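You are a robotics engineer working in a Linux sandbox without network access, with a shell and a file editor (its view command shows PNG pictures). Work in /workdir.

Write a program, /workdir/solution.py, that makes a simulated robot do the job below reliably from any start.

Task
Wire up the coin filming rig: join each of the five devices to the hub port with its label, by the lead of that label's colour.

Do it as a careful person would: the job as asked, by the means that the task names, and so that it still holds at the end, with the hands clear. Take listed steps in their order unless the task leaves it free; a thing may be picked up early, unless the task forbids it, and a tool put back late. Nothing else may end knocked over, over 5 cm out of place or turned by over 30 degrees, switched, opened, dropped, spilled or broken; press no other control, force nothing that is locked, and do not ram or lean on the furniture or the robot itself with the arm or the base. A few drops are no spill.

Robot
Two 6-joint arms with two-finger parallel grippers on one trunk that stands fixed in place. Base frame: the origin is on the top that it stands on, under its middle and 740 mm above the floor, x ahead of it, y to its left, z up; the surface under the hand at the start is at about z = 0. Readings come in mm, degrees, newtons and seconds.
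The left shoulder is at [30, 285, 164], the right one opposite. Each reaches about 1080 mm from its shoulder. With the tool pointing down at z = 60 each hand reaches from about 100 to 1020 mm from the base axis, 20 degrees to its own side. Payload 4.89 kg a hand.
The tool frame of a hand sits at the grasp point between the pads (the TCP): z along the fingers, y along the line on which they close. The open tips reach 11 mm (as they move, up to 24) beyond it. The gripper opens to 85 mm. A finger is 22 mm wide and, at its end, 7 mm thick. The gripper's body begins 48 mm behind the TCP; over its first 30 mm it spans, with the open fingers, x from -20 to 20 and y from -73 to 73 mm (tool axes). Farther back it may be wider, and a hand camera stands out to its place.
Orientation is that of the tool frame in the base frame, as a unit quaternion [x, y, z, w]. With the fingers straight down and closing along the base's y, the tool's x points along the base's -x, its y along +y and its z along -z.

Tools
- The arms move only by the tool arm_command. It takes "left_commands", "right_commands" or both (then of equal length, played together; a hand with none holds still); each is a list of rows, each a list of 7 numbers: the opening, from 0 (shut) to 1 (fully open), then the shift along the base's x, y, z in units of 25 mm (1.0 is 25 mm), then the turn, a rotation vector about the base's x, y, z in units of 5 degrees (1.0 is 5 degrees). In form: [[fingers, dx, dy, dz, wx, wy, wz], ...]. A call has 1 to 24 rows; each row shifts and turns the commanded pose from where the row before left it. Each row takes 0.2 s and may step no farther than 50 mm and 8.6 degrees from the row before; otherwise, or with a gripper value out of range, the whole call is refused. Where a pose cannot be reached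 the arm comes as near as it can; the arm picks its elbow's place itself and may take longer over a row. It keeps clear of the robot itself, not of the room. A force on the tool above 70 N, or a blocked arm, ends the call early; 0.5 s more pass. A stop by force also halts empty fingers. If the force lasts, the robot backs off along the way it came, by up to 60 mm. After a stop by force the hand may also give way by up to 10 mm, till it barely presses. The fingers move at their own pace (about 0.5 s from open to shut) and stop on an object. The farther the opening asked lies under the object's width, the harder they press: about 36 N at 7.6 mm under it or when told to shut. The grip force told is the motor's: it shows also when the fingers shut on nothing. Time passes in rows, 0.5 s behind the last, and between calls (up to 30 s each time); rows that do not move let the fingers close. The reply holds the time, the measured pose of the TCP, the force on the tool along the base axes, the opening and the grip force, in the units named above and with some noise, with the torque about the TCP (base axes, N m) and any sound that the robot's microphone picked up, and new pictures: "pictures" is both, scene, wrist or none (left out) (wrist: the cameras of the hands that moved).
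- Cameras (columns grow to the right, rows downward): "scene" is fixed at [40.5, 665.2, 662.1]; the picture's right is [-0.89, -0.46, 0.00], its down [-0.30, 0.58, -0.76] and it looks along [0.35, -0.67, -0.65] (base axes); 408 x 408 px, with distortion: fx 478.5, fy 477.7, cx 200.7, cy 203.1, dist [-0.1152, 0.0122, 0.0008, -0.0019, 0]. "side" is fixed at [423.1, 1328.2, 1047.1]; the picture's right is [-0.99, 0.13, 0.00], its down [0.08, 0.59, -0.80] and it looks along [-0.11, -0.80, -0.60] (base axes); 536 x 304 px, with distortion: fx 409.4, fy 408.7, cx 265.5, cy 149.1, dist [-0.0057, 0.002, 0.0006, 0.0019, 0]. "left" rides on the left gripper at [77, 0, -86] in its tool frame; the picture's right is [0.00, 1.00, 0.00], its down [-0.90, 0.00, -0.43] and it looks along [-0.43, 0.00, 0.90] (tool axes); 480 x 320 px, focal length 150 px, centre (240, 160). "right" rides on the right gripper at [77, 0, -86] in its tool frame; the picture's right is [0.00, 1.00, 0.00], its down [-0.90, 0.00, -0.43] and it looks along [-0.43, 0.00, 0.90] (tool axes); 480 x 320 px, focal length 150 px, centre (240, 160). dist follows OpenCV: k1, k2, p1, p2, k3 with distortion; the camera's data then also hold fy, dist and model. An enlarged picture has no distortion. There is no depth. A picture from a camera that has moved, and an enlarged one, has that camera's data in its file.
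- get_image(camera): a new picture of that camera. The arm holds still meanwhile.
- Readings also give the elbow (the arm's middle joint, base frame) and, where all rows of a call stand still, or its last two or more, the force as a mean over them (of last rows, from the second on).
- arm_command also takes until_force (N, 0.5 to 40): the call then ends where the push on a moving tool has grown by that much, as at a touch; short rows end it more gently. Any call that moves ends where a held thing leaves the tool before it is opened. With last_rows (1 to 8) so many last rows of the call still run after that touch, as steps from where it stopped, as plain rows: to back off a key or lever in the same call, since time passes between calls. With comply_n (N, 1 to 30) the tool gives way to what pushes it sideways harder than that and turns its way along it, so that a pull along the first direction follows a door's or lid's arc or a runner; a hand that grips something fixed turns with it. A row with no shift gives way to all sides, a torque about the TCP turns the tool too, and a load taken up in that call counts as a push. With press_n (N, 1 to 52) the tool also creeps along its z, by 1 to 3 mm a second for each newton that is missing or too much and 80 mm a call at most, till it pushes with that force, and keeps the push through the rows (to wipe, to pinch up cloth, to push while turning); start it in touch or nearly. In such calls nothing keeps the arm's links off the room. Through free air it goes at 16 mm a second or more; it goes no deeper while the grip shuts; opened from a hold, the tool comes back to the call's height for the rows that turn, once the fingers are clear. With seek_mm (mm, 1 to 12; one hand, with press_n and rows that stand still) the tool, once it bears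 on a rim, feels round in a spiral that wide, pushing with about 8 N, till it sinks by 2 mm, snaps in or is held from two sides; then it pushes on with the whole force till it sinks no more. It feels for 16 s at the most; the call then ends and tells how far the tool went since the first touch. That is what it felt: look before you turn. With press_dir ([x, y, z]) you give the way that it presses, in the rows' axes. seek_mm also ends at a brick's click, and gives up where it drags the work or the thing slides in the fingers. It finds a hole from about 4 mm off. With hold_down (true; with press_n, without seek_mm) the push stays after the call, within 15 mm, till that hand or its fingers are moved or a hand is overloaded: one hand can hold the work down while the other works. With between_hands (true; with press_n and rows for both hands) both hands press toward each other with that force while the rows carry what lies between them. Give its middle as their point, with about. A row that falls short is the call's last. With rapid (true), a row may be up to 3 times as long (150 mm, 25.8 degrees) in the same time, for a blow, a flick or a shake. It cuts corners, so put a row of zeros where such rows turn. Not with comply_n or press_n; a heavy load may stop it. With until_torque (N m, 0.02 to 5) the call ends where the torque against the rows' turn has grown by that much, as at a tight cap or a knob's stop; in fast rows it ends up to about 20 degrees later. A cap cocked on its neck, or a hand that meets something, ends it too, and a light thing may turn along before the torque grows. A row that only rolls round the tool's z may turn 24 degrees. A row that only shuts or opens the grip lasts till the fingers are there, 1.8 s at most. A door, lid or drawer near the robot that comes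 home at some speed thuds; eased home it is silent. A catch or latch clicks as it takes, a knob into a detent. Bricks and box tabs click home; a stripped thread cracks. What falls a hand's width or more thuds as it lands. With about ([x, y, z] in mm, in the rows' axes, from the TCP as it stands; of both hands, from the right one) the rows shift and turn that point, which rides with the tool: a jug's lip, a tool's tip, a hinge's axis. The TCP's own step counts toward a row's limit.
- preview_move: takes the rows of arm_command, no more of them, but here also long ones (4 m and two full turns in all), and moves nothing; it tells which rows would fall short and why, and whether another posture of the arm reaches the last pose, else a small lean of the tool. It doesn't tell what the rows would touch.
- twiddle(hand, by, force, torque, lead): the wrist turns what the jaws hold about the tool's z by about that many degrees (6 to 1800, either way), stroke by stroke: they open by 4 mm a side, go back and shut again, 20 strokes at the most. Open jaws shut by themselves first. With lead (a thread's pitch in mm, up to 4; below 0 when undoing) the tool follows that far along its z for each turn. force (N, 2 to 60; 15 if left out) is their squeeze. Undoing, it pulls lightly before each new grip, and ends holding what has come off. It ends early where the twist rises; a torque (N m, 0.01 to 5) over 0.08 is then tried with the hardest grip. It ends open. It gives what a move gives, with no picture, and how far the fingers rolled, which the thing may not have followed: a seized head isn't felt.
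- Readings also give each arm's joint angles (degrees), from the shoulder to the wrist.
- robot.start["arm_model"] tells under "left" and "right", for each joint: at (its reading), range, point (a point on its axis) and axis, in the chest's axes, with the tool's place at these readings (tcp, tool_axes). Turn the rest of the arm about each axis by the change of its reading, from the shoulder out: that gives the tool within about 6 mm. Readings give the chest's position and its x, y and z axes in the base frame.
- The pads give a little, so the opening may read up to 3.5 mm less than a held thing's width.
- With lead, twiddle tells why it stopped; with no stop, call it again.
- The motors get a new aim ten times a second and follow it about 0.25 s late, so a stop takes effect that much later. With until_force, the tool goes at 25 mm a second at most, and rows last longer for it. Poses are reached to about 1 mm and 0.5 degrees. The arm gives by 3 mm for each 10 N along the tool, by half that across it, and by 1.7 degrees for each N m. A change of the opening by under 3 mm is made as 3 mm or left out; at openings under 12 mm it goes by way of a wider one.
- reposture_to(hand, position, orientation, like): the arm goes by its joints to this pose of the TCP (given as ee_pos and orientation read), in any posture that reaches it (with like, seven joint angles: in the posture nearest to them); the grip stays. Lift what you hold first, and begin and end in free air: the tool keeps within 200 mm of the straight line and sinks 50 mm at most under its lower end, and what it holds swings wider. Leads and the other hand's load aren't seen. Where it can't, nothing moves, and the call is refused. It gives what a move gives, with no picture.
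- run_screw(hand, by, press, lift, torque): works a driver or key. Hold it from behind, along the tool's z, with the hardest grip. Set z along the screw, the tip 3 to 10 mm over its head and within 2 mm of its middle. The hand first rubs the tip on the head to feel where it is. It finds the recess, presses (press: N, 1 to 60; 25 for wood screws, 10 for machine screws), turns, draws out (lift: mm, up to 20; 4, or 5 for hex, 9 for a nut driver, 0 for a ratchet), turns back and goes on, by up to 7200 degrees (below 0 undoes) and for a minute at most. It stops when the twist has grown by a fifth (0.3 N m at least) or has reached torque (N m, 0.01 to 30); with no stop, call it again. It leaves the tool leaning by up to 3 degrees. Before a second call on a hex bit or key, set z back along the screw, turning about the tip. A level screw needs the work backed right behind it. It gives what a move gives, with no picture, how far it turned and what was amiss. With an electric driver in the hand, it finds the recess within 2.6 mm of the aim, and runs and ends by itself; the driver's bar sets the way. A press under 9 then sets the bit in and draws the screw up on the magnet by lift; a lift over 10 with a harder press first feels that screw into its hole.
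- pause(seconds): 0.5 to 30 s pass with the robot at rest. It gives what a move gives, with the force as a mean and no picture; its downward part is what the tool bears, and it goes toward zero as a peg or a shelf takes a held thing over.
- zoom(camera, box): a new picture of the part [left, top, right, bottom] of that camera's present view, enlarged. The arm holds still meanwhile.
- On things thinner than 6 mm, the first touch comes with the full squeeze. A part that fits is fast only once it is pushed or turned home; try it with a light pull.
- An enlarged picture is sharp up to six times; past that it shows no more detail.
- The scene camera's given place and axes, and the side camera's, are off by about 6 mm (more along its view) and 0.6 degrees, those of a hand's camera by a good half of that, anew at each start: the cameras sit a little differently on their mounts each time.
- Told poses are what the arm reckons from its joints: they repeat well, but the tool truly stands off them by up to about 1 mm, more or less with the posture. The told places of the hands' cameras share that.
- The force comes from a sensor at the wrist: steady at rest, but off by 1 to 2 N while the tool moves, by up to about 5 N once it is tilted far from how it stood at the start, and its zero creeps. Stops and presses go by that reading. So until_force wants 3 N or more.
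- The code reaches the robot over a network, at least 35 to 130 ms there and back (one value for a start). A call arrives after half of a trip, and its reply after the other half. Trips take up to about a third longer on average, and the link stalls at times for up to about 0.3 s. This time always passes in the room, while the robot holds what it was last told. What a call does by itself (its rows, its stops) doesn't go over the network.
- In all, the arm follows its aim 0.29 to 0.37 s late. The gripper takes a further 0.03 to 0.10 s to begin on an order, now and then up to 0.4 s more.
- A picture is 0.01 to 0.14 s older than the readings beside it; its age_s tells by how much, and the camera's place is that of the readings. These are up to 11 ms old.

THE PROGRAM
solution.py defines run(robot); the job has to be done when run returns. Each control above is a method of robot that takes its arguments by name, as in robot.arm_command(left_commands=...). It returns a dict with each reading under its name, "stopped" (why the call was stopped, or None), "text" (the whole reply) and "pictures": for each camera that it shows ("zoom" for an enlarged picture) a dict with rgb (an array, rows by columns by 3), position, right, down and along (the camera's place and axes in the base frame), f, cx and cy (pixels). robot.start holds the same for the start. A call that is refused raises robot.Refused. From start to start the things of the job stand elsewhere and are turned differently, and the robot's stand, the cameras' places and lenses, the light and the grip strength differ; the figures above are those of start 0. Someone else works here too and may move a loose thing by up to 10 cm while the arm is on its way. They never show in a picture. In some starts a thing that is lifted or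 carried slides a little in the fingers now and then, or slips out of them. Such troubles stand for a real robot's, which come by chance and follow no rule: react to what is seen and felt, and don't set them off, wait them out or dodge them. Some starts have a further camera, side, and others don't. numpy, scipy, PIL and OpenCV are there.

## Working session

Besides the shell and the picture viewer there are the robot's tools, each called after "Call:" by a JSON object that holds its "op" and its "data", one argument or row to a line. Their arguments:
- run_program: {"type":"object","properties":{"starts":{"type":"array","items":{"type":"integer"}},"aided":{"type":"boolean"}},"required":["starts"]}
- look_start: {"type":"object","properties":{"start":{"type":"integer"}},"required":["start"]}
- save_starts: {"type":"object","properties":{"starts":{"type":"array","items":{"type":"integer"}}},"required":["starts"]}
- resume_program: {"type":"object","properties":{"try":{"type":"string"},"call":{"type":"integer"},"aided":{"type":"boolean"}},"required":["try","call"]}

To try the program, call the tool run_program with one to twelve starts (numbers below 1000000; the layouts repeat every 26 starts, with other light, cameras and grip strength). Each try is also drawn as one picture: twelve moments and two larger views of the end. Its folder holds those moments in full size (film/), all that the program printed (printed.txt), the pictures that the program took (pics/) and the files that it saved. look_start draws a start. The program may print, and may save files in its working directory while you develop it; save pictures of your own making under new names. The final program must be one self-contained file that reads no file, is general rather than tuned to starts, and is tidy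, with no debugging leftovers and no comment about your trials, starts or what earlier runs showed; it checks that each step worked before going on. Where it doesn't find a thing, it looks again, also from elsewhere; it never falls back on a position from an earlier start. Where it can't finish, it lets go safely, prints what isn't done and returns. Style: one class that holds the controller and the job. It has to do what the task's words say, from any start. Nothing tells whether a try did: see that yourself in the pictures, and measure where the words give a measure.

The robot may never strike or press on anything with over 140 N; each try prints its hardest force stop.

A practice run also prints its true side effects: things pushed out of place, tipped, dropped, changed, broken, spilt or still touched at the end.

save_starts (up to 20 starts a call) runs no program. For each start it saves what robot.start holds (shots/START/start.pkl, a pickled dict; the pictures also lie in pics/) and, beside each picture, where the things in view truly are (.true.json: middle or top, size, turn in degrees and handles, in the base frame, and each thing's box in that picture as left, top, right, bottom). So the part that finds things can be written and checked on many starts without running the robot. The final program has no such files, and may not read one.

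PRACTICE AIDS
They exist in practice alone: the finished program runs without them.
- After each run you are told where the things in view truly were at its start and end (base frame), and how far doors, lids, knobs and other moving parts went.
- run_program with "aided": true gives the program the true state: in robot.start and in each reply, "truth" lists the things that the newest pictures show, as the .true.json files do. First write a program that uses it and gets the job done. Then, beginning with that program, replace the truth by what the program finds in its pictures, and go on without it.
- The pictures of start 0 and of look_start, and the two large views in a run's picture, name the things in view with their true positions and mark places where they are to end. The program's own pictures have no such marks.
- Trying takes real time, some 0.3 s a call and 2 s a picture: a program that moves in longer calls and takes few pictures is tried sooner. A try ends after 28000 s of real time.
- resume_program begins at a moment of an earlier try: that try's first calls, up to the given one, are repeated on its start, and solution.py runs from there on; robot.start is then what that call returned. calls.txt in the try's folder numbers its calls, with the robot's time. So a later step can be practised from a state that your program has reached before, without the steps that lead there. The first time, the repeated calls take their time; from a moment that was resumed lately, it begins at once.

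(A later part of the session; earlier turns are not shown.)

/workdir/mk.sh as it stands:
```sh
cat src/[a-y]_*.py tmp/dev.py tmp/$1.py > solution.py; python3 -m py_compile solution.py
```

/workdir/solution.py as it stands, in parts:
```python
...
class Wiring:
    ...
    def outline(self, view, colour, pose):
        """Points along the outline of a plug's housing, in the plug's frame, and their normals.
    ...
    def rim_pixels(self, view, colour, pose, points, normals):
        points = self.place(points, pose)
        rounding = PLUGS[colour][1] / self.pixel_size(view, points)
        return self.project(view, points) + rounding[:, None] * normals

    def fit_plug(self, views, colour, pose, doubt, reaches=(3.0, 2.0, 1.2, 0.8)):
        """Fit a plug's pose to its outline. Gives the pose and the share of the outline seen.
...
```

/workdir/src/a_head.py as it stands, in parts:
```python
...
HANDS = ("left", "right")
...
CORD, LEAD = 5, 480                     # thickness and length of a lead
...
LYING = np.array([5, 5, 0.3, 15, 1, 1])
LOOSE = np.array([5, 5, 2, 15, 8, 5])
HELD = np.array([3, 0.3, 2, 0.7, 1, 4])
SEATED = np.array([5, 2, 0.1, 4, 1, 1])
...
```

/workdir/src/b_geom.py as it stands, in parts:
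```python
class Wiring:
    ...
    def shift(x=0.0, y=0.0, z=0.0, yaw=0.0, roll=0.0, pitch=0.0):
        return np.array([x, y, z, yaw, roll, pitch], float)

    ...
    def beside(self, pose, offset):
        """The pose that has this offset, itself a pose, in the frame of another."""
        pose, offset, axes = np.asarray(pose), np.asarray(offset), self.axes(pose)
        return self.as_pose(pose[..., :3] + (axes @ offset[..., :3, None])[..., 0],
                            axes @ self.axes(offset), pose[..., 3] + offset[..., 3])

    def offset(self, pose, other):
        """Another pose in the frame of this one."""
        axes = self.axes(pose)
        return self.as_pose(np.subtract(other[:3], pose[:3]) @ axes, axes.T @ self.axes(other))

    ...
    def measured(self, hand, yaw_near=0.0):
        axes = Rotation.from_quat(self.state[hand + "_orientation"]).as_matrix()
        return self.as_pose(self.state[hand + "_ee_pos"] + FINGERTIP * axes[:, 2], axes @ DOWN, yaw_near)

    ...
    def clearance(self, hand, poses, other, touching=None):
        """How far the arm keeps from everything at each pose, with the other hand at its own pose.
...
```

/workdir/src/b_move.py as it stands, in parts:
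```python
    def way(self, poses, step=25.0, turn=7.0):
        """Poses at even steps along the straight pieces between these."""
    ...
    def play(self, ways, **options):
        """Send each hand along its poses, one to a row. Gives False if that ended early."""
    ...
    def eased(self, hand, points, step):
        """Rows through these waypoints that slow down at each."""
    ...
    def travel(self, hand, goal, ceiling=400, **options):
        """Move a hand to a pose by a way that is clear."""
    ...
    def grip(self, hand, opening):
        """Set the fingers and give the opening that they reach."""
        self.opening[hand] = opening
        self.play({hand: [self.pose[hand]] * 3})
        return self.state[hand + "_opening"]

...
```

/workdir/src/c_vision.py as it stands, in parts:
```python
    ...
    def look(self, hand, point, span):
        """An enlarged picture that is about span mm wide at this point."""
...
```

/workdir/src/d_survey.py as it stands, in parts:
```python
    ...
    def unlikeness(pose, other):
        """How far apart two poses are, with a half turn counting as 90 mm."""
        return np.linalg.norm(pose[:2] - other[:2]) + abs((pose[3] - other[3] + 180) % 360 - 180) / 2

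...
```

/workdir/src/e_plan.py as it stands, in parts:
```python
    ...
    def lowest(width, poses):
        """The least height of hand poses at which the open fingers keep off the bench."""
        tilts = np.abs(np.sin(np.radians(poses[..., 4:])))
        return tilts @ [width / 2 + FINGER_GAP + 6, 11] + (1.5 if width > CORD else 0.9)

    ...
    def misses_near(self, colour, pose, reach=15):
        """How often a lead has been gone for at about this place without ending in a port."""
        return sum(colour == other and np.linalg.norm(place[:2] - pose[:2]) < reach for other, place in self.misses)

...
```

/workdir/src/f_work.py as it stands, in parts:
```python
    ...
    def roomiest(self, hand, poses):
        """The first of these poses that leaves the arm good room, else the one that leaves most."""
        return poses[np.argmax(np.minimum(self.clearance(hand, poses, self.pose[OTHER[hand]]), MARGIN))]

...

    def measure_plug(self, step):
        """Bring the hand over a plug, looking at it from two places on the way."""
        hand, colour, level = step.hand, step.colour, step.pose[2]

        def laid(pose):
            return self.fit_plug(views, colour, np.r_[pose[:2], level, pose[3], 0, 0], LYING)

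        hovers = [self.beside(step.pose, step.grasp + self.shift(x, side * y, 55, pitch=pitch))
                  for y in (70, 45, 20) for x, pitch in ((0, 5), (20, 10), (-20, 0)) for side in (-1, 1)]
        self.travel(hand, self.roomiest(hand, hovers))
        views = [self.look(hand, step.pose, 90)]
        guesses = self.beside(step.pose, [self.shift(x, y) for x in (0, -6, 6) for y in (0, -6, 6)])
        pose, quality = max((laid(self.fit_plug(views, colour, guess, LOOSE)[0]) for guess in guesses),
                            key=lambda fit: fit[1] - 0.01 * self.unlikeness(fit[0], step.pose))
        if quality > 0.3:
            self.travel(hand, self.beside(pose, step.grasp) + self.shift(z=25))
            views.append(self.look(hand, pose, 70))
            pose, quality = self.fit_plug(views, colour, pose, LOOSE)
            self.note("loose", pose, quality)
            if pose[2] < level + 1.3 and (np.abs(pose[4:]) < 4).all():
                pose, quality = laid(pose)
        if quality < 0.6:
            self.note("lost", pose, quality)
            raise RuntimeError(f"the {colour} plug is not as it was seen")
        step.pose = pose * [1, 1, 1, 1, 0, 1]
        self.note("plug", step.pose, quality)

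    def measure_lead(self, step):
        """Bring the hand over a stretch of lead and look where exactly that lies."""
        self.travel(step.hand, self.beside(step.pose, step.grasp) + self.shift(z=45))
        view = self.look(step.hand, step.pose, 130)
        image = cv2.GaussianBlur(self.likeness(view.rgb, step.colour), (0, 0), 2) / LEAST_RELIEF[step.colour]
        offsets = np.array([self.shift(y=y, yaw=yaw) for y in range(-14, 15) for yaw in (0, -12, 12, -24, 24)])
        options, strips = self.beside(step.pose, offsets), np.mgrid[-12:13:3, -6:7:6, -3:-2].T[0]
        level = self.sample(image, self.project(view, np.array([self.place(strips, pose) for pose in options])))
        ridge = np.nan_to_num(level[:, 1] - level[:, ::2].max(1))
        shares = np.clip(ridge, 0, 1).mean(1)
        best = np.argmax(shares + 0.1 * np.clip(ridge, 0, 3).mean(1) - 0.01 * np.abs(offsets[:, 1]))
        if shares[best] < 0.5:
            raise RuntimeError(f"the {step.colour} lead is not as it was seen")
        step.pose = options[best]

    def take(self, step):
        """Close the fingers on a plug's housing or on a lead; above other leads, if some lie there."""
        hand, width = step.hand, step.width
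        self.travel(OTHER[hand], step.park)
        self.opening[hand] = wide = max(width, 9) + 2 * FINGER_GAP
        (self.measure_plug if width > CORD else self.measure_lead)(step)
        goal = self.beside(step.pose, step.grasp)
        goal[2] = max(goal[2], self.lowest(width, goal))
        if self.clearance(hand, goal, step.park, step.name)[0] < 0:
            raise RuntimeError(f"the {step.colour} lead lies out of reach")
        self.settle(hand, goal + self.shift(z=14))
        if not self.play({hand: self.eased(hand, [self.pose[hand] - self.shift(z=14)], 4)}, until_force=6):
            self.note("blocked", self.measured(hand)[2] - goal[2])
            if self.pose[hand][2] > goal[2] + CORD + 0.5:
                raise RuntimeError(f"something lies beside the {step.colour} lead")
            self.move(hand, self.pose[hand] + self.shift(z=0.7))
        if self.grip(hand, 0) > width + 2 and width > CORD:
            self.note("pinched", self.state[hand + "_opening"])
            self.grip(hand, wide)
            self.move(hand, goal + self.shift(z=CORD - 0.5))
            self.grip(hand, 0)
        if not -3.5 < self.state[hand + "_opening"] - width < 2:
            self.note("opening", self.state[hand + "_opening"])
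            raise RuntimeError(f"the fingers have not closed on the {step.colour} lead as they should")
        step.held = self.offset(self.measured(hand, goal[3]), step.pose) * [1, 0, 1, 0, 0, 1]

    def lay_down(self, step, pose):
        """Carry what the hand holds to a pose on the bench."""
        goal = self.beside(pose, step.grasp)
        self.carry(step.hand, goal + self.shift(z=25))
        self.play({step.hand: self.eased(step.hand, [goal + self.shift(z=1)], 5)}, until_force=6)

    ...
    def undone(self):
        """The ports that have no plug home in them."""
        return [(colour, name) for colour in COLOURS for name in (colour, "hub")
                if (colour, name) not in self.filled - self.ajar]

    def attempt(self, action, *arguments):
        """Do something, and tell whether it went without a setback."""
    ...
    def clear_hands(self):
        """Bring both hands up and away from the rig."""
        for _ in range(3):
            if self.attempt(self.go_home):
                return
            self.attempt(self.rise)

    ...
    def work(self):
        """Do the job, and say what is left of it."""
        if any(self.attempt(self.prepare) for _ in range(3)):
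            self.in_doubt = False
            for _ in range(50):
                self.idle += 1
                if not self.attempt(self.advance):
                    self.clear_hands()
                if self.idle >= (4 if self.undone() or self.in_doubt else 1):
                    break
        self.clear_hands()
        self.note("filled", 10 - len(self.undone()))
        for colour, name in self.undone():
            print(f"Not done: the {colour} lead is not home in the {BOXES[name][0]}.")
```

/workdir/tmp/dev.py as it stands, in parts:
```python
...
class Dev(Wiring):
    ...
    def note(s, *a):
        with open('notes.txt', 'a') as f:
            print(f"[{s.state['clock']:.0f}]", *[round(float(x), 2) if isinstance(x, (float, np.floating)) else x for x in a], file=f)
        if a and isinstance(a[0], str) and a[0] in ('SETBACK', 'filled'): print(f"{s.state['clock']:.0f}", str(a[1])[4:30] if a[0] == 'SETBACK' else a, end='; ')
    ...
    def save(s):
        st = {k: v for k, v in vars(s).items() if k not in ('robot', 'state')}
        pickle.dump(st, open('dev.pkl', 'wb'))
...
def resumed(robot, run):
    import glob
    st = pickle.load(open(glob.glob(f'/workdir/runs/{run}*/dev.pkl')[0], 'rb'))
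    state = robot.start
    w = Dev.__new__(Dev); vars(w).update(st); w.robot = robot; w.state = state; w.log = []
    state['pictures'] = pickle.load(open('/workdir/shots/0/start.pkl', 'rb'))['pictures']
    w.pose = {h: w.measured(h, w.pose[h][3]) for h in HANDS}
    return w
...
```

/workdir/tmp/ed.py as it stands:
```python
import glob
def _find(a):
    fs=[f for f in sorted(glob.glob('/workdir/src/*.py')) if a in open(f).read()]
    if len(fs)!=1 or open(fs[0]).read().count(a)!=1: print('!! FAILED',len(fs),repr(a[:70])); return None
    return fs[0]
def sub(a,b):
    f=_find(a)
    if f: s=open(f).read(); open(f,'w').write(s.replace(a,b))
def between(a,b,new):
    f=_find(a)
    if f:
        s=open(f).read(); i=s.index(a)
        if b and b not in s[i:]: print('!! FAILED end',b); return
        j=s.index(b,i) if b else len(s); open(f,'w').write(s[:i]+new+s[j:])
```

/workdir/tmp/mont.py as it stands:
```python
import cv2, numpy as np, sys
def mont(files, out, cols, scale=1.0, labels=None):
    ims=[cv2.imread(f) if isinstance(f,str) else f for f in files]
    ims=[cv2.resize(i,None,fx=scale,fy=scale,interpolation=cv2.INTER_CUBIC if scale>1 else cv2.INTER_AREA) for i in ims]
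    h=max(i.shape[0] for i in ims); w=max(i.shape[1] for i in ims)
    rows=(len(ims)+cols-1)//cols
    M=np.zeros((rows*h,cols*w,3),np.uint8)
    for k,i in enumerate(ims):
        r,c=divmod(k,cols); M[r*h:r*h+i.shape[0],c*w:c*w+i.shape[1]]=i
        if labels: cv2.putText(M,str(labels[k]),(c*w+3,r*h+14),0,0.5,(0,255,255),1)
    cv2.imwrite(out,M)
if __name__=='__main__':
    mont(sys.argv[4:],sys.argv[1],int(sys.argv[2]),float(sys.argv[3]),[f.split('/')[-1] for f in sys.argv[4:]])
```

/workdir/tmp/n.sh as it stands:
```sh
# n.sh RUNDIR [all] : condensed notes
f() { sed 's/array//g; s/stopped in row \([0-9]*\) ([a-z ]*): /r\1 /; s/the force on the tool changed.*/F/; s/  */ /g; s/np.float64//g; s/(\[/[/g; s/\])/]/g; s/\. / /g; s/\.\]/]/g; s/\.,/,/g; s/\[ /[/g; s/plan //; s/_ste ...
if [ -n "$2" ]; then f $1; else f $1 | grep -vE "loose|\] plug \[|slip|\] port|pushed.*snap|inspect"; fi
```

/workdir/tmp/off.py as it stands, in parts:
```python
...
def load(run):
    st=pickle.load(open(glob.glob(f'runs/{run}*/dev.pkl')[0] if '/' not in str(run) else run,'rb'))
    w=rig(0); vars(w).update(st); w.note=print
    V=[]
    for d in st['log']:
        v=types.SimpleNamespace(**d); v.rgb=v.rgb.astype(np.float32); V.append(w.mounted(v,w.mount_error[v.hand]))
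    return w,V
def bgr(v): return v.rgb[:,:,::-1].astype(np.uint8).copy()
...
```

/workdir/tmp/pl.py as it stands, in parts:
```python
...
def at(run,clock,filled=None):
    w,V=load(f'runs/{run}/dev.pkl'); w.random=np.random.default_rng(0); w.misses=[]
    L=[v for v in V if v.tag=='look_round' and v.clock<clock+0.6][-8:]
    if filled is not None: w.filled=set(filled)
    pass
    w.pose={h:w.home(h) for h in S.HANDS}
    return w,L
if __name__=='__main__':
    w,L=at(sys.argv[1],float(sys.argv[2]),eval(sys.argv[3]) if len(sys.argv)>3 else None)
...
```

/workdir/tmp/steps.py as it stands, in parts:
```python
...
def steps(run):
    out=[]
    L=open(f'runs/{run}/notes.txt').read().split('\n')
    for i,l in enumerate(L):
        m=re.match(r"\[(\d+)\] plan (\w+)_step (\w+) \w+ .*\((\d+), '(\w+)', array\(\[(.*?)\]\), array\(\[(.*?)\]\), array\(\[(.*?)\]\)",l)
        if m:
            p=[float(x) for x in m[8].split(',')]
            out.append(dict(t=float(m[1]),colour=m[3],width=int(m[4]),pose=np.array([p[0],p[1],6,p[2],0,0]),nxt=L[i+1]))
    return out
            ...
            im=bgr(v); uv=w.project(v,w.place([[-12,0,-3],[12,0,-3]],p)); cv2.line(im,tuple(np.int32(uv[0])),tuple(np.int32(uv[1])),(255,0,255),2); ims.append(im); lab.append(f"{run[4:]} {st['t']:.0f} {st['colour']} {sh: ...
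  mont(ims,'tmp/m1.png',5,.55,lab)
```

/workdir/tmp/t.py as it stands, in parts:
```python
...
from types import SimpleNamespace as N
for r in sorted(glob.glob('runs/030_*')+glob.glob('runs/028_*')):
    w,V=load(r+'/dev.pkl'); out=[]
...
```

```bash
cd /workdir; sh tmp/n.sh 034_start120 all | cut -c1-170 | awk -F'[][]' '$2>440 && $2<600' | head -50; sed -n 345,372p runs/034_start120/calls.txt | tr '\n' ';'; ls tmp/x*.py; tail -n 20 tmp/x5.py tmp/x6.py 2>/dev/null
```

```text
[444] pushed [1.54 -0 0.17 -0 -0.03 0.38] snap [-1.9 -0.6 -1.9]
[454] plug blue blue [209 -61 -57] 1.87 0.05 (17 left [0 0 -15] [270 -286] [209 -61 -57] [388 220 -0])
[461] loose [210.06 -62.81 4.85 -56.48 0.07 1.42] 0.69
[461] plug [209.88 -62.33 5.39 -56.06 0 0.87] 0.66
[485] port [415.34 219.6 26 0.01] [0.44 -0.24 0.49] 1.0
[485] slip [0.13 -0.11] [-0 0.52]
[496] pushed [1.52 0.33 -0.78 -0.09 0.36 0.63] snap [-1.6 0.6 -1.8]
[504] inspect green hub 0.84 1.0 -0.53 -0.11 1.0
[504] inspect white hub 0.84 1.0 1.16 -8.97 1.0
[504] inspect blue hub 0.84 0.0 -0.0 0.0 0.0
[504] inspect red hub 0.84 0.62 -0.81 0.91 0.6
[504] inspect yellow hub 0.84 1.0 -0.77 -0.36 0.77
[504] inspect red red 0.92 1.0 -0.55 -0.94 0.85
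[504] inspect yellow yellow 0.91 1.0 -0.77 -0.2 0.7
[504] inspect blue blue 0.83 0.56 -0.66 0.59 0.92
[504] inspect green green 0.89 1.0 -0.48 -0.85 1.0
[504] inspect white white 0.91 0.38 -4.11 -1.16 0.28
[515] loose [402.13 24.1 26.02 -8.48 1.41 1.39] 1.0
[515] plug [402.05 24.06 26.09 -8.75 0 0.66] 1.0
[525] pushed [1.47 -0.43 0.16 0.03 -0.45 0.25] [-1.4 -0.1 -0.9]
[529] pushed [1.51 -0.4 0.07 -0.07 -0.33 0.14] [-1.3 0.1 -0.8]
[538] inspect green hub 0.84 1.0 -0.52 0.13 0.99
[538] inspect white hub 0.84 1.0 -0.1 -1.02 1.0
[538] inspect blue hub 0.84 0.0 -0.0 0.0 0.0
[538] inspect red hub 0.84 0.91 -0.87 0.39 0.63
[538] inspect yellow hub 0.84 1.0 0.17 1.39 0.72
[538] inspect red red 0.92 1.0 -0.66 -1.25 0.85
[538] inspect yellow yellow 0.91 1.0 -0.77 -0.74 0.74
[538] inspect blue blue 0.84 0.56 -0.39 1.49 0.9
[538] inspect green green 0.89 1.0 -0.55 -0.52 1.0
[538] inspect white white 0.92 0.38 -4.17 -2.09 0.26
[544] plug white white [336 56 -184] 1.98 0.0 (20 left [0 0 -11] [270 -286] [336 56 -184] [388 -134 1])
[555] loose [334.85 57.59 8.24 -182.24 -17.82 0.22] 0.42
[555] lost [334.85 57.59 8.24 -182.24 -17.82 0.22] 0.42
[555] SETBACK the white plug is not as it was seen
[565] inspect green hub 0.85 1.0 -0.5 -0.15 1.0
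[565] inspect white hub 0.85 1.0 -0.1 -0.74 1.0
[565] inspect blue hub 0.85 0.0 -0.0 0.0 0.0
[565] inspect red hub 0.85 0.91 -0.86 0.56 0.65
[565] inspect yellow hub 0.85 1.0 0.05 1.74 0.67
[565] inspect red red 0.92 1.0 -0.8 -1.34 0.85
[565] inspect yellow yellow 0.91 1.0 -0.82 -0.09 0.79
[565] inspect blue blue 0.83 0.53 -0.31 1.42 0.89
[565] inspect green green 0.89 1.0 -0.53 -0.89 1.0
[565] inspect white white 0.89 0.38 -4.29 -0.24 0.29
[570] plug white white [335 53 -163] 1.79 0.0 (20 left [0 0 -15] [270 -286] [335 53 -163] [388 -134 1])
[582] loose [334.81 57.73 8.99 -182.71 -15.26 4.28] 0.38
[582] lost [334.81 57.73 8.99 -182.71 -15.26 4.28] 0.38
[582] SETBACK the white plug is not as it was seen
[591] inspect green hub 0.85 1.0 -0.52 0.1 1.0
345 523.1 s arm_command;346 524.9 s arm_command;347 529.4 s arm_command;348 530.9 s arm_command;349 533.3 s arm_command;350 536.2 s arm_command;351 538.0 s arm_command;352 538.1 s zoom;353 538.3 s zoom;354 538.5 s zoom;355 538.7 s zoom;356 538.8 s zoom;357 539.0 s zoom;358 539.2 s zoom;359 539.5 s zoom;360 539.6 s zoom;361 539.8 s zoom;362 539.9 s zoom;363 540.0 s zoom;364 541.9 s arm_command;365 543.6 s arm_command;366 543.7 s zoom;367 543.8 s zoom;368 543.9 s zoom;369 543.9 s zoom;370 544.4 s zoom;371 544.5 s zoom;372 544.6 s zoom;tmp/x1.py
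tmp/x2.py
tmp/x3.py
tmp/x4.py
tmp/x5.py
tmp/x6.py
==> tmp/x5.py <==
        for dy, dz in ((0, -2), (0, 2), (2, 0), (0, -3), (-3, 0), (0, 3), (3, -3), (0, 4.5), (4.5, 0)):
            w.measure_port(step)
            ends = w.ends_in_hand(step)
            w.move(hand, w.before_port(step, 5, rise=30), w.before_port(step, 5, dy, dz), step=20.0)
            w.settle(hand, w.before_port(step, 3, dy, dz))
            port = w.port(colour, 'hub'); ahead = np.r_[w.axes(port)[:, 0], 0, 0, 0]
            goal = w.pose[hand] + ahead * 50; w.heard = ''
            w.play({hand: w.way([w.pose[hand], goal], 3.0)[1:]}, until_force=18)
            off = lambda: w.offset(w.seat(colour, 'hub'), w.beside(w.measured(hand), step.held))
            w.note('P1', (dy, dz), 'ends', ends, off(), w.heard, w.state[hand + '_wrist_force'])
            if 'snap' not in w.heard:
                t = w.state['clock']
                w.play({hand: [w.pose[hand]] * 2}, press_n=32, seek_mm=6, press_dir=ahead[:3].tolist())
                w.note('  seek', off(), w.heard, w.state[hand + '_wrist_force'], round(w.state['clock'] - t), {k: v for k, v in w.state.items() if not k.startswith(('left_', 'right_', 'chest')) and k not in ('clock', 'text', 'pictures', 'heard') and 'allow' not in k})
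            w.heard = ''
            w.play({hand: w.eased(hand, [w.pose[hand] - 22 * ahead], 3)})
            w.note('  out', w.heard, w.state['stopped'])
            w.move(hand, w.pose[hand] + w.shift(z=30))
    finally:
        w.save()

==> tmp/x6.py <==
def run(robot):
    w = Dev(robot)
    w.move_both({hand: [w.shift(*w.pose[hand][:2], 330), w.home(hand) + w.shift(z=70)] for hand in HANDS})
    w.find_boxes(); print(w.boxes['yellow'])
    w.grip('left', 0)
    w.move('left', w.shift(378, 258, 120, 0, 0, -25), w.shift(380, 258, 25, 0, 0, -25), until_force=10)
    w.play({'left': w.way([w.pose['left'], w.shift(380, 400, 25, 0, 0, -25)], 5)[1:]}, until_force=25)
    w.move('left', w.pose['left'] + w.shift(-50, -10, 100)); w.go_home(); w.find_boxes(); print(w.boxes['yellow'])
```

```bash
cd /workdir; python3 - <<'E'
import json,glob,collections
c=collections.Counter()
for f in glob.glob('shots/*/pics/*.true.json'):
    d=json.load(open(f))
    for t in (d if isinstance(d,list) else d.get('things',d)):
        c[t['name'] if isinstance(t,dict) else t]+=1
print(c)
E
cp -r src tmp/src_v4
cat > tmp/p.py <<'E'
from ed import *
sub('''        """Bring the hand over a plug, looking at it from two places on the way."""''',
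    '''        """Bring the hand over a plug, looking at it from two places. Tells if it lies as a plug should."""''')
sub('''            self.note("lost", pose, quality)
            raise RuntimeError(f"the {colour} plug is not as it was seen")
        step.pose = pose * [1, 1, 1, 1, 0, 1]
        self.note("plug", step.pose, quality)
''','''            self.note("lost", pose, quality)
            return False
        step.pose = pose * [1, 1, 1, 1, 0, 1]
        self.note("plug", step.pose, quality)
        return True
''')
sub('''        (self.measure_plug if width > CORD else self.measure_lead)(step)
''','''        if width == CORD:
            self.measure_lead(step)
        elif not self.measure_plug(step):
            if step.action == self.lay_aside and self.misses_near(step.colour, step.pose, 25) > 1:
                return self.scoop(step)
            raise RuntimeError(f"the {step.colour} plug is not as it was seen")
''')
sub('''    def lay_down(self, step, pose):''','''    def scoop(self, step):
        """Close wide fingers, above other leads, on a plug that doesn't lie flat."""
        hand, goal = step.hand, self.beside(step.pose, step.grasp) + self.shift(z=CORD)
        self.travel(hand, goal + self.shift(z=40))
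        self.grip(hand, 48)
        self.play({hand: self.eased(hand, [goal], 4)}, until_force=6)
        self.note("scoop", self.measured(hand)[2] - goal[2])
        if self.grip(hand, 0) < 2:
            raise RuntimeError(f"the fingers have missed the {step.colour} plug")
        self.note("scooped", self.state[hand + "_opening"])
        step.held = self.offset(self.measured(hand, goal[3]), step.pose)

    def lay_down(self, step, pose):''')
sub("for _ in range(50):","for _ in range(80):")
E
cd tmp && python3 p.py; cd ..
cat > tmp/x7.py <<'E'
def run(robot):
    w = resumed(robot, '034_start120'); w.t0 = time.time()
    w.filled -= {('blue', 'hub'), ('white', 'white')}; w.ajar = set(); w.misses = []; w.pressed = []; w.idle = 0; w.in_doubt = False
    w.opening = {h: w.state[h + '_opening'] for h in HANDS}
    try:
        for _ in range(16):
            w.idle += 1
            if not w.attempt(w.advance): w.clear_hands()
            if w.idle >= (4 if w.undone() or w.in_doubt else 1): break
        w.clear_hands(); w.note('filled', 10 - len(w.undone()))
    finally: w.save()
E
sh mk.sh x7
```

```text
Counter({'yellow plug': 208, 'red plug': 208, 'blue plug': 208, 'white plug': 208, 'green plug': 172, 'yellow lead': 104, 'red lead': 104, 'blue lead': 104, 'white lead': 104, 'green lead': 104, 'video camera': 44, 'video microscope': 32, 'preview monitor': 32, 'microphone': 28, 'ring light': 4})
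```

Call:
{"op": "resume_program", "data": {
  "try": "034_start120",
  "call": 365
}}

```text
start 120: the program ran to its end; ended at 1156 s after 545 calls; force stops 0; side effects: none; picture: runs/035_start120/film.png
truly, at the start (base frame, mm): yellow lead middle [318.0, 401.0, 3.0]; yellow plug middle [310.0, 528.0, 6.0], turned -7.0 degrees; yellow plug middle [356.0, 523.0, 6.0], turned -7.0 degrees; red lead middle [299.0, 94.0, 5.0]; red plug middle [289.0, 224.0, 6.0], turned -7.0 degrees; red plug middle [335.0, 219.0, 6.0], turned -7.0 degrees; blue lead middle [122.0, 18.0, 3.0]; blue plug middle [177.0, -98.0, 6.0], turned -144.0 degrees; blue plug middle [215.0, -71.0, 6.0], turned -144.0 degrees; white lead middle [270.0, 16.0, 3.0]; white plug middle [285.0, -111.0, 6.0], turned -163.0 degrees; white plug middle [329.0, -97.0, 6.0], turned -163.0 degrees; green lead middle [240.0, -160.0, 3.0]; green plug middle [222.0, -249.0, 6.0], turned 147.0 degrees; green plug middle [260.0, -274.0, 6.0], turned 147.0 degrees; preview monitor middle [449.0, -134.0, 91.0], turned -89.0 degrees
truly, at the end (base frame, mm): yellow lead middle [302.0, 280.0, 12.0]; yellow plug middle [401.0, 425.0, 26.0], turned -87.0 degrees; yellow plug middle [403.0, 136.0, 26.0], turned -91.0 degrees; red lead middle [290.0, 209.0, 9.0]; red plug middle [405.0, 320.0, 26.0], turned -90.0 degrees; red plug middle [405.0, 98.0, 26.0], turned -90.0 degrees; blue lead middle [289.0, 126.0, 18.0]; blue plug middle [402.0, 60.0, 26.0], turned -90.0 degrees; blue plug middle [402.0, 220.0, 25.0], turned -89.0 degrees; white lead middle [341.0, 115.0, 22.0]; white plug middle [308.0, 17.0, 11.0], turned -22.0 degrees; white plug middle [402.0, 22.0, 26.0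], turned -91.0 degrees; green lead middle [303.0, -144.0, 15.0]; green plug middle [405.0, -270.0, 26.0], turned -90.0 degrees; green plug middle [404.0, -16.0, 26.0], turned -90.0 degrees; video camera middle [466.0, -270.0, 110.0], turned -90.0 degrees
559 white plug is not as it wa; 584 white plug is not as it wa; 610 white plug is not as it wa; 636 white plug is not as it wa; 663 white plug is not as it wa; 701 white plug is not as it wa; 806 white plug is not as it wa; 857 left arm was stopped on it; 962 white plug does not go int; 1099 white plug is not as it wa; 1124 right arm has no clear way; 1149 right arm has no clear way; 1156 ('filled', 9);
```

```bash
cd /workdir; sh tmp/n.sh 035_start120 | cut -c1-170 | tail -75; grep -n scoop runs/035_start120/notes.txt
```

```text
[547] plug white white [336 56 -186] 2.03 0.0 (20 left [0 0 -11] [270 -286] [336 56 -186] [388 -134 1])
[559] lost [333.08 60.38 8.19 -162.46 -0.53 7.88] 0.52
[559] SETBACK the white plug is not as it was seen
[573] plug white white [335 71 -160] 1.88 0.01 (20 left [0 0 -15] [270 -286] [335 71 -160] [388 -134 1])
[584] lost [330.86 64.55 5.94 -167.22 -0.1 0.17] 0.34
[584] SETBACK the white plug is not as it was seen
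[599] plug white white [335 55 -167] 1.79 0.0 (20 left [0 0 -15] [270 -286] [335 55 -167] [388 -134 1])
[610] lost [333.28 57.75 9.09 -175.58 -12.03 15.03] 0.47
[610] SETBACK the white plug is not as it was seen
[625] plug white white [335 71 -160] 1.8 0.01 (20 left [0 0 -15] [270 -286] [335 71 -160] [388 -134 1])
[636] lost [328.7 66.8 3.74 -177.97 -9.56 -3.74] 0.32
[636] SETBACK the white plug is not as it was seen
[651] shift white white [336 53 -162] 1.75 0.0 None
[651] plug white white [336 53 -162] 1.75 0.0 (20 left [0 0 -15] [270 -286] [336 53 -162] [388 -134 1])
[663] lost [330.74 54.84 6.37 -184.25 -11.74 13.33] 0.44
[663] SETBACK the white plug is not as it was seen
[689] shift white white [335 73 -161] 1.77 0.02 None
[689] plug white white [335 73 -161] 1.77 0.02 (20 left [0 0 -15] [270 -286] [335 73 -161] [388 -134 1])
[701] lost [330.62 65.83 5.78 -175.43 -8.21 -1.86] 0.36
[701] SETBACK the white plug is not as it was seen
[734] shift white white [335 53 -162] 1.8 0.0 None
[734] shift white white [384 218 -171] 0 0.87 None
[734] plug blue hub [181 -95 -95] 2.4 0.0 (17 right [0 0 -15] [270 286] [181 -95 -95] [389 60 -0])
[797] plug white white [102 -89 -219] 1.74 0.02 (20 left [0 0 -15] [270 -286] [102 -89 -219] [388 -134 1])
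[806] lost [104.81 -89.73 6.03 -235.11 -0.01 0.06] 0.12
[806] SETBACK the white plug is not as it was seen
[834] shift white white [337 73 -144] 1.52 0.4 None
[834] shift white white [371 210 82] 0 1.03 None
[834] shift white white [337 73 -144] 1.52 0.4 (20 left [0 0 -10] [270 -286] [337 73 -144] [288 38 -144])
[845] lost [338.8 71.23 5.03 -126.2 4.38 -2 ] 0.26
[852] scoop 5.99
[854] scooped 2.5
[857] SETBACK the left arm was stopped on its way (r1 F
[876] shift blue hub [382 29 -58] 1.85 1.16 (5 left [0 0 0] [270 -286] [291 93 -24] [220 56 -29])
[903] plug white white [319 66 -185] 2.19 0.0 (20 left [0 0 -15] [270 -286] [319 66 -185] [388 -134 1])
[946] pushed [-2.94 -0.18 0.77 -0 0.06 0.4 ] [-2.0 1.0 0.5]
[949] entered True -0.28 [0.0 0.1 -0.7]
[955] pushed [-3.15 -0.1 1.24 0.05 0.51 2.03] [-1.1 0.7 -1.4]
[960] pushed [-2.6 -0.39 2.48 0.46 0.11 7.54] [-1.7 0.2 -1.1]
[962] SETBACK the white plug does not go into the monitor
[1009] plug blue hub [302 -22 -74] 2.4 0.06 (17 left [0 0 -15] [270 -286] [302 -22 -74] [388 60 -0])
[1060] shift white white [290 153 -142] 0 0.24 None
[1060] shift white white [290 153 -142] 0 0.24 (5 left [180 0 0] [270 -286] [341 167 -190] [323 211 -205])
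[1070] blocked 3.8
[1087] plug white white [311 25 -110] 2.21 0.0 (20 right [0 0 -15] [270 286] [311 25 -110] [386 -133 1])
[1099] lost [311.93 34.74 7.44 -114.8 -4.57 1.89] 0.31
[1099] SETBACK the white plug is not as it was seen
[1115] plug white white [311 26 -111] 2.21 0.0 (20 right [0 0 -15] [270 286] [311 26 -111] [386 -134 1])
[1124] SETBACK the right arm has no clear way
[1139] shift white white [308 20 -111] 2.1 0.0 None
[1139] plug white white [308 20 -111] 2.1 0.0 (20 right [0 0 -15] [270 286] [308 20 -111] [386 -133 1])
[1149] SETBACK the right arm has no clear way
[1156] filled 9
113:[852] scoop 5.99
114:[854] scooped 2.5
```

View /workdir/runs/035_start120/film.png

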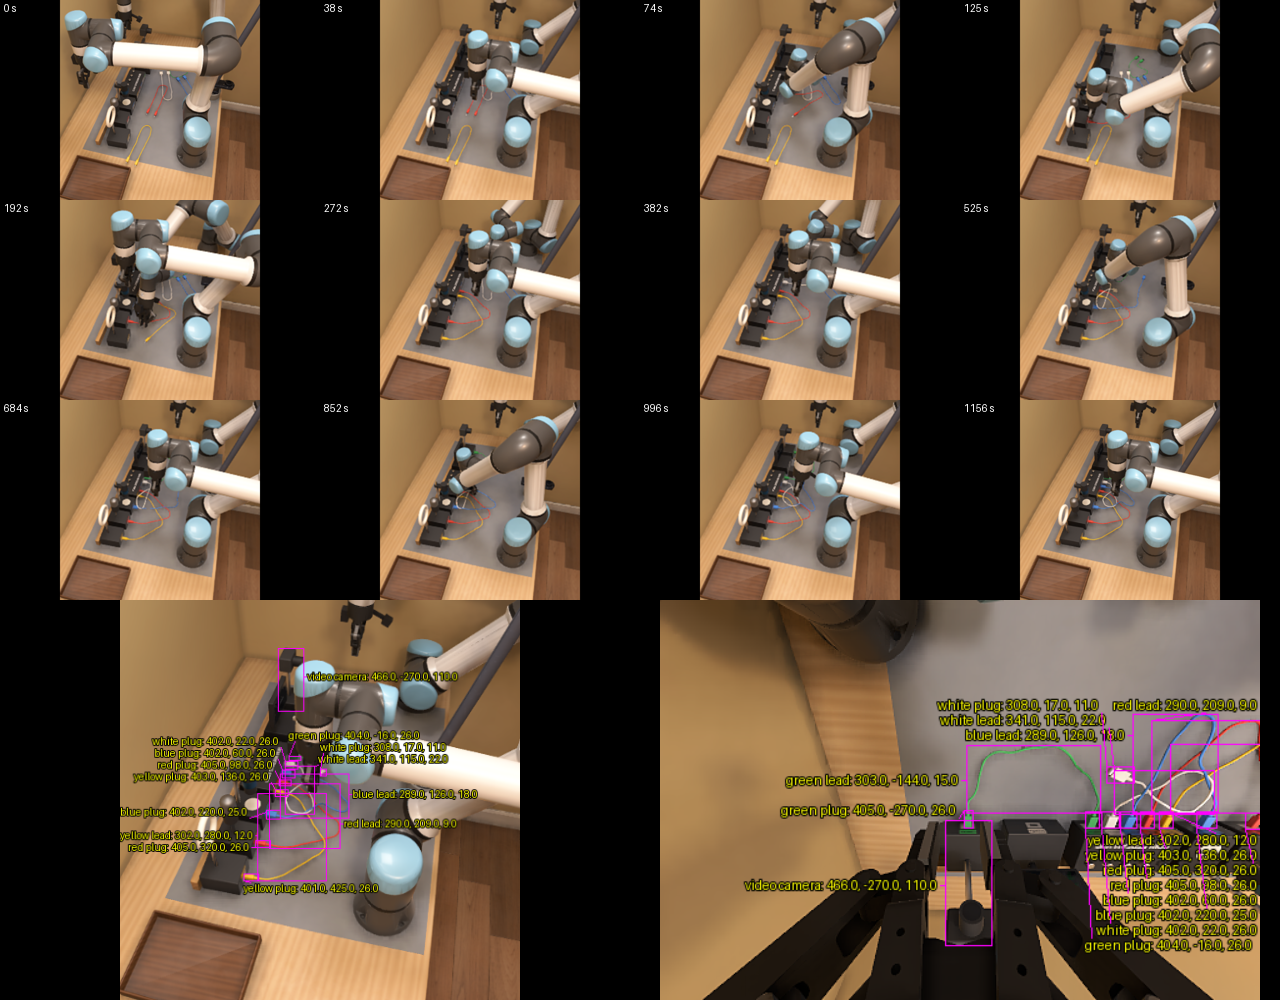

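```bash
cd /workdir; cat tmp/off.py; cat > tmp/t9.py <<'E'
import sys,re,time; sys.path.insert(0,'tmp')
from off import *
import solution as S
ims=[];lab=[]
for run in ('034_start120','035_start120'):
    w,V=load(f'runs/{run}/dev.pkl')
    lines=open(f'runs/{run}/notes.txt').read().splitlines(); guess=None
    for l in lines:
        m=re.search(r'plan \w+ white white \[(.*?)\]',l)
        if m and 'None' not in l: guess=np.array(m.group(1).split(),float)
        if ' lost ' in l and guess[0]>200:
            c=float(l[1:l.index(']')]); vs=[v for v in V if c-6<v.clock<c+.55 and v.tag=='measure_plug']
            if not vs: continue
            t=time.time(); g=np.array([guess[0],guess[1],6,guess[2],0,0]); res=[]
            rng=np.random.default_rng(0)
            for k in range(60):
                p=rng.uniform(5,65); 
                gg=g+[rng.normal(0,5),rng.normal(0,7),0,rng.normal(0,20),rng.normal(0,15),p]
                gg[2]=max(22*np.sin(np.radians(p))+2,13*np.sin(np.radians(p))+6*np.cos(np.radians(p)))
                res.append(w.fit_plug(vs,'white',gg,np.array([6,6,4,20,20,15]),(5,3,2,1.2,.8)))
            res.sort(key=lambda r:-r[1]); pose,q=res[0]
            print(run,c,len(vs),pose.round(),[round(r[1],2) for r in res[:4]],round(time.time()-t,1))
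            v=vs[-1]; im=bgr(v).copy()
            pts,n=w.outline(v,'white',pose)
            for x,y in w.rim_pixels(v,'white',pose,pts,n): cv2.circle(im,(int(x),int(y)),2,(0,255,0),-1)
            ims.append(im);lab.append(f'{c:.0f} {q:.2f}')
mont(ims[::max(1,len(ims)//16+ (len(ims)%16>0))][:16],'tmp/m1.png',4,.6,lab[::max(1,len(ims)//16+ (len(ims)%16>0))][:16])
E
python3 tmp/t9.py
```

```text
import sys,pickle,json,glob,types,time; sys.path.insert(0,'tmp')
import numpy as np, cv2
from mont import mont
from tr import truth
np.set_printoptions(suppress=True,precision=2,linewidth=200)
S=types.ModuleType('S'); exec(''.join(open(f).read() for f in sorted(glob.glob('src/[a-y]_*.py'))),S.__dict__)
def rig(s):
    st=pickle.load(open(f'shots/{s}/start.pkl','rb'))
    return S.Wiring(types.SimpleNamespace(start=st))
def load(run):
    st=pickle.load(open(glob.glob(f'runs/{run}*/dev.pkl')[0] if '/' not in str(run) else run,'rb'))
    w=rig(0); vars(w).update(st); w.note=print
    V=[]
    for d in st['log']:
        v=types.SimpleNamespace(**d); v.rgb=v.rgb.astype(np.float32); V.append(w.mounted(v,w.mount_error[v.hand]))
    return w,V
def bgr(v): return v.rgb[:,:,::-1].astype(np.uint8).copy()
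def wire(w,v,im,lo,hi,pose,col=(0,255,255)):
    c=np.array([[x,y,z] for x in(lo[0],hi[0]) for y in(lo[1],hi[1]) for z in(lo[2],hi[2])],float)
    P=w.place(c,pose)
    if ((P-v.eye)@v.axes[2]).min()<20: return
    uv=w.project(v,P)
    for a in range(8):
        for b in(1,2,4):
            if not a&b: cv2.line(im,tuple(np.int32(uv[a])),tuple(np.int32(uv[a|b])),col,1)
034_start120 555.0 2 [ 332.   61.   13. -162.    0.   35.] [np.float64(0.93), np.float64(0.92), np.float64(0.92), np.float64(0.79)] 5.4
034_start120 582.0 2 [ 332.   60.   13. -161.    0.   35.] [np.float64(0.85), np.float64(0.85), np.float64(0.85), np.float64(0.85)] 5.0
034_start120 609.0 2 [ 332.   61.   13. -161.   -0.   35.] [np.float64(0.78), np.float64(0.78), np.float64(0.78), np.float64(0.78)] 5.4
034_start120 634.0 2 [ 333.   60.   14. -162.    0.   35.] [np.float64(0.79), np.float64(0.79), np.float64(0.79), np.float64(0.79)] 5.2
034_start120 660.0 2 [ 333.   61.   14. -162.    0.   35.] [np.float64(0.77), np.float64(0.77), np.float64(0.75), np.float64(0.75)] 5.6
034_start120 775.0 2 [ 334.   58.    9. -160.   -0.   27.] [np.float64(0.79), np.float64(0.79), np.float64(0.66), np.float64(0.62)] 5.3
034_start120 807.0 1 [ 335.   59.   10. -161.   -1.   29.] [np.float64(0.86), np.float64(0.86), np.float64(0.86), np.float64(0.85)] 3.6
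034_start120 1064.0 2 [ 336.   44.   11. -140.   -0.   28.] [np.float64(0.87), np.float64(0.87), np.float64(0.87), np.float64(0.76)] 5.3
034_start120 1098.0 1 [ 336.   44.   10. -140.   -0.   28.] [np.float64(0.9), np.float64(0.9), np.float64(0.9), np.float64(0.9)] 3.2
034_start120 1134.0 2 [ 336.   44.   11. -140.    0.   28.] [np.float64(0.88), np.float64(0.88), np.float64(0.87), np.float64(0.87)] 5.2
034_start120 1168.0 2 [ 336.   44.   11. -139.    1.   28.] [np.float64(0.86), np.float64(0.85), np.float64(0.85), np.float64(0.85)] 5.6
034_start120 1202.0 2 [ 337.   44.   12. -139.   -1.   28.] [np.float64(0.9), np.float64(0.88), np.float64(0.87), np.float64(0.56)] 5.1
034_start120 1351.0 2 [ 331.   42.   13. -143.   -1.   33.] [np.float64(0.81), np.float64(0.8), np.float64(0.77), np.float64(0.54)] 5.2
034_start120 1385.0 2 [ 330.   42.   13. -142.    0.   33.] [np.float64(0.85), np.float64(0.84), np.float64(0.84), np.float64(0.84)] 5.4
034_start120 1481.0 2 [ 317.   40.   10. -144.   -1.   21.] [np.float64(0.91), np.float64(0.9), np.float64(0.9), np.float64(0.9)] 5.0
034_start120 1505.0 2 [ 317.   39.   10. -144.   -1.   21.] [np.float64(0.95), np.float64(0.95), np.float64(0.95), np.float64(0.52)] 5.3
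035_start120 559.0 2 [ 332.   60.   13. -162.    0.   35.] [np.float64(0.86), np.float64(0.85), np.float64(0.61), np.float64(0.59)] 5.4
035_start120 584.0 2 [ 332.   60.   13. -162.    1.   35.] [np.float64(0.74), np.float64(0.74), np.float64(0.46), np.float64(0.44)] 5.0
035_start120 610.0 2 [ 332.   60.   13. -162.   -0.   35.] [np.float64(0.91), np.float64(0.91), np.float64(0.91), np.float64(0.91)] 4.8
035_start120 636.0 2 [ 333.   61.   14. -163.    0.   35.] [np.float64(0.78), np.float64(0.78), np.float64(0.75), np.float64(0.5)] 5.3
035_start120 663.0 2 [ 332.   60.   13. -162.    0.   35.] [np.float64(0.96), np.float64(0.95), np.float64(0.95), np.float64(0.95)] 5.2
035_start120 701.0 2 [ 333.   60.   14. -163.   -1.   35.] [np.float64(0.81), np.float64(0.71), np.float64(0.58), np.float64(0.47)] 5.4
035_start120 845.0 2 [ 335.   60.   11. -158.   -1.   29.] [np.float64(0.78), np.float64(0.78), np.float64(0.78), np.float64(0.63)] 5.7
035_start120 1099.0 2 [ 308.   17.   11. -111.   -0.   24.] [np.float64(0.99), np.float64(0.99), np.float64(0.99), np.float64(0.99)] 5.3
```

```bash
cd /workdir; cp tmp/src_v4/* src/; cat > tmp/p.py <<'E'
from ed import *
sub("for _ in range(50):","for _ in range(80):")
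sub('''HELD = np''','''TILTED = np.array([6, 6, 4, 20, 15, 15])
HELD = np''')
between('''    def measure_plug(self, step):''','''    def measure_lead(self, step):''','''    def fit_tilted(self, views, step, pose, quality):
        """Given a poor fit of a plug, a clearly better one with its tail held up by its lead, if there is one."""
        if quality > 0.8:
            return pose, quality
        tilts = np.outer(np.linspace(8, 50, 40), self.shift(z=0.2, pitch=1))
        guesses = step.pose + tilts + self.random.normal(0, [5, 6, 0, 18, 0, 0], tilts.shape)
        best = max((self.fit_plug(views, step.colour, guess, TILTED, (5, 3, 2, 1.2, 0.8)) for guess in guesses),
                   key=lambda fit: fit[1])
        self.note("tilted", quality, *best)
        return best if best[1] > max(quality + 0.15, 0.7) else (pose, quality)

    def measure_plug(self, step):
        """Bring the hand over a plug, looking at it from two places on the way."""
        hand, colour, level = step.hand, step.colour, step.pose[2]

        def laid(pose):
            return self.fit_plug(views, colour, np.r_[pose[:2], level, pose[3], 0, 0], LYING)

        hovers = [self.beside(step.pose, step.grasp + self.shift(x, side * y, 55, pitch=pitch))
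                  for y in (70, 45, 20) for x, pitch in ((0, 5), (20, 10), (-20, 0)) for side in (-1, 1)]
        self.travel(hand, self.roomiest(hand, hovers))
        views = [self.look(hand, step.pose, 90)]
        guesses = self.beside(step.pose, [self.shift(x, y) for x in (0, -6, 6) for y in (0, -6, 6)])
        pose, quality = max((laid(self.fit_plug(views, colour, guess, LOOSE)[0]) for guess in guesses),
                            key=lambda fit: fit[1] - 0.01 * self.unlikeness(fit[0], step.pose))
        if quality < 0.5:
            pose, quality = self.fit_tilted(views, step, pose, quality)
        if quality > 0.3:
            self.travel(hand, self.grip_pose(step, pose) + self.shift(z=25))
            views.append(self.look(hand, pose, 70))
            pose, quality = self.fit_tilted(views, step, *self.fit_plug(views, colour, pose, LOOSE))
            self.note("loose", pose, quality)
            if pose[2] < level + 1.3 and (np.abs(pose[4:]) < 4).all():
                pose, quality = laid(pose)
        if quality < 0.6:
            self.note("lost", pose, quality)
            raise RuntimeError(f"the {colour} plug is not as it was seen")
        step.pose = pose * [1, 1, 1, 1, 0, 1]
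        self.note("plug", step.pose, quality)

''')
sub('''    def fit_tilted(''','''    def grip_pose(self, step, pose):
        """The hand pose that takes what lies at this pose, following its tilt as far as the arm can."""
        for share in (1, 0.5, 0):
            goal = self.beside(pose * [1, 1, 1, 1, 0, share], step.grasp)
            goal[2] = max(goal[2], self.lowest(step.width, goal))
            if self.clearance(step.hand, goal, step.park, step.name)[0] >= 0:
                return goal
        raise RuntimeError(f"the {step.colour} lead lies out of reach")

    def fit_tilted(''')
sub('''        goal = self.beside(step.pose, step.grasp)
        goal[2] = max(goal[2], self.lowest(width, goal))
        if self.clearance(hand, goal, step.park, step.name)[0] < 0:
            raise RuntimeError(f"the {step.colour} lead lies out of reach")
''','''        goal = self.grip_pose(step, step.pose)
''')
E
cd tmp && python3 p.py; cd ..
cat > tmp/t9.py <<'E'
import sys,re,time; sys.path.insert(0,'tmp')
from off import *
from multiprocessing import Pool
def one(run):
    w,V=load(run+'/dev.pkl'); w.note=lambda *a:None; out=[]
    for l in open(run+'/notes.txt'):
        m=re.search(r'plan \w+ (\w+) \w+ \[(.*?)\]',l)
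        if m and 'None' not in l: colour=m.group(1); guess=np.array(m.group(2).split(),float); fresh=True
        m=re.search(r'loose \[(.*?)\] (.*)',l)
        if m and float(m.group(2))<=.8:
            pose=np.array(m.group(1).split(),float); q=float(m.group(2))
            if pose[2]>20: continue
            c=float(l[1:l.index(']')]); vs=[v for v in V if v.clock<c+.55 and v.tag=='measure_plug'][-2:]
            step=types.SimpleNamespace(colour=colour,pose=np.array([guess[0],guess[1],6,guess[2],0,0]))
            p2,q2=w.fit_tilted(vs,step,pose,q)
            out.append((run[5:],c,colour,pose.round(),q,None if q2==q else (p2.round(),round(float(q2),2))))
    return out
if __name__=='__main__':
    runs=[r for r in sorted(glob.glob('runs/030_*')+glob.glob('runs/034_*')) if '120' not in r]
    res=sum(Pool(4).map(one,runs),[])
    print(len(res))
    for r in res:
        if r[-1]: print(*r)
E
OMP_NUM_THREADS=1 python3 tmp/t9.py; nproc
```

```text
3
030_start9 755.0 red [320. 224.   8.  58.  12.   1.] 0.44 (array([317., 224.,  13.,  26.,  31.,  31.]), 0.95)
2
```

```bash
cd /workdir; sh mk.sh x7
```

```text
(no output)
```

Call:
{"op": "resume_program", "data": {
  "try": "034_start120",
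  "call": 365
}}

```text
start 120: the program ran to its end; ended at 689 s after 106 calls; force stops 0; side effects: none; picture: runs/036_start120/film.png
truly, at the start (base frame, mm): yellow lead middle [318.0, 401.0, 3.0]; yellow plug middle [310.0, 528.0, 6.0], turned -7.0 degrees; yellow plug middle [356.0, 523.0, 6.0], turned -7.0 degrees; red lead middle [299.0, 94.0, 5.0]; red plug middle [289.0, 224.0, 6.0], turned -7.0 degrees; red plug middle [335.0, 219.0, 6.0], turned -7.0 degrees; blue lead middle [122.0, 18.0, 3.0]; blue plug middle [177.0, -98.0, 6.0], turned -144.0 degrees; blue plug middle [215.0, -71.0, 6.0], turned -144.0 degrees; white lead middle [270.0, 16.0, 3.0]; white plug middle [285.0, -111.0, 6.0], turned -163.0 degrees; white plug middle [329.0, -97.0, 6.0], turned -163.0 degrees; green lead middle [240.0, -160.0, 3.0]; green plug middle [222.0, -249.0, 6.0], turned 147.0 degrees; green plug middle [260.0, -274.0, 6.0], turned 147.0 degrees; preview monitor middle [449.0, -134.0, 91.0], turned -89.0 degrees
truly, at the end (base frame, mm): yellow lead middle [302.0, 280.0, 12.0]; yellow plug middle [401.0, 425.0, 26.0], turned -87.0 degrees; yellow plug middle [403.0, 136.0, 26.0], turned -91.0 degrees; red lead middle [290.0, 209.0, 10.0]; red plug middle [405.0, 320.0, 26.0], turned -90.0 degrees; red plug middle [405.0, 98.0, 26.0], turned -90.0 degrees; blue lead middle [300.0, 106.0, 18.0]; blue plug middle [403.0, 60.0, 26.0], turned -90.0 degrees; blue plug middle [402.0, 220.0, 26.0], turned -90.0 degrees; white lead middle [328.0, 9.0, 17.0]; white plug middle [402.0, -133.0, 26.0], turned 90.0 degrees; white plug middle [402.0, 22.0, 26.0], turned -90.0 degrees; green lead middle [303.0, -144.0, 15.0]; green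 plug middle [405.0, -270.0, 26.0], turned -90.0 degrees; green plug middle [404.0, -16.0, 26.0], turned -90.0 degrees; video camera middle [466.0, -270.0, 110.0], turned -90.0 degrees
689 ('filled', 10);
```

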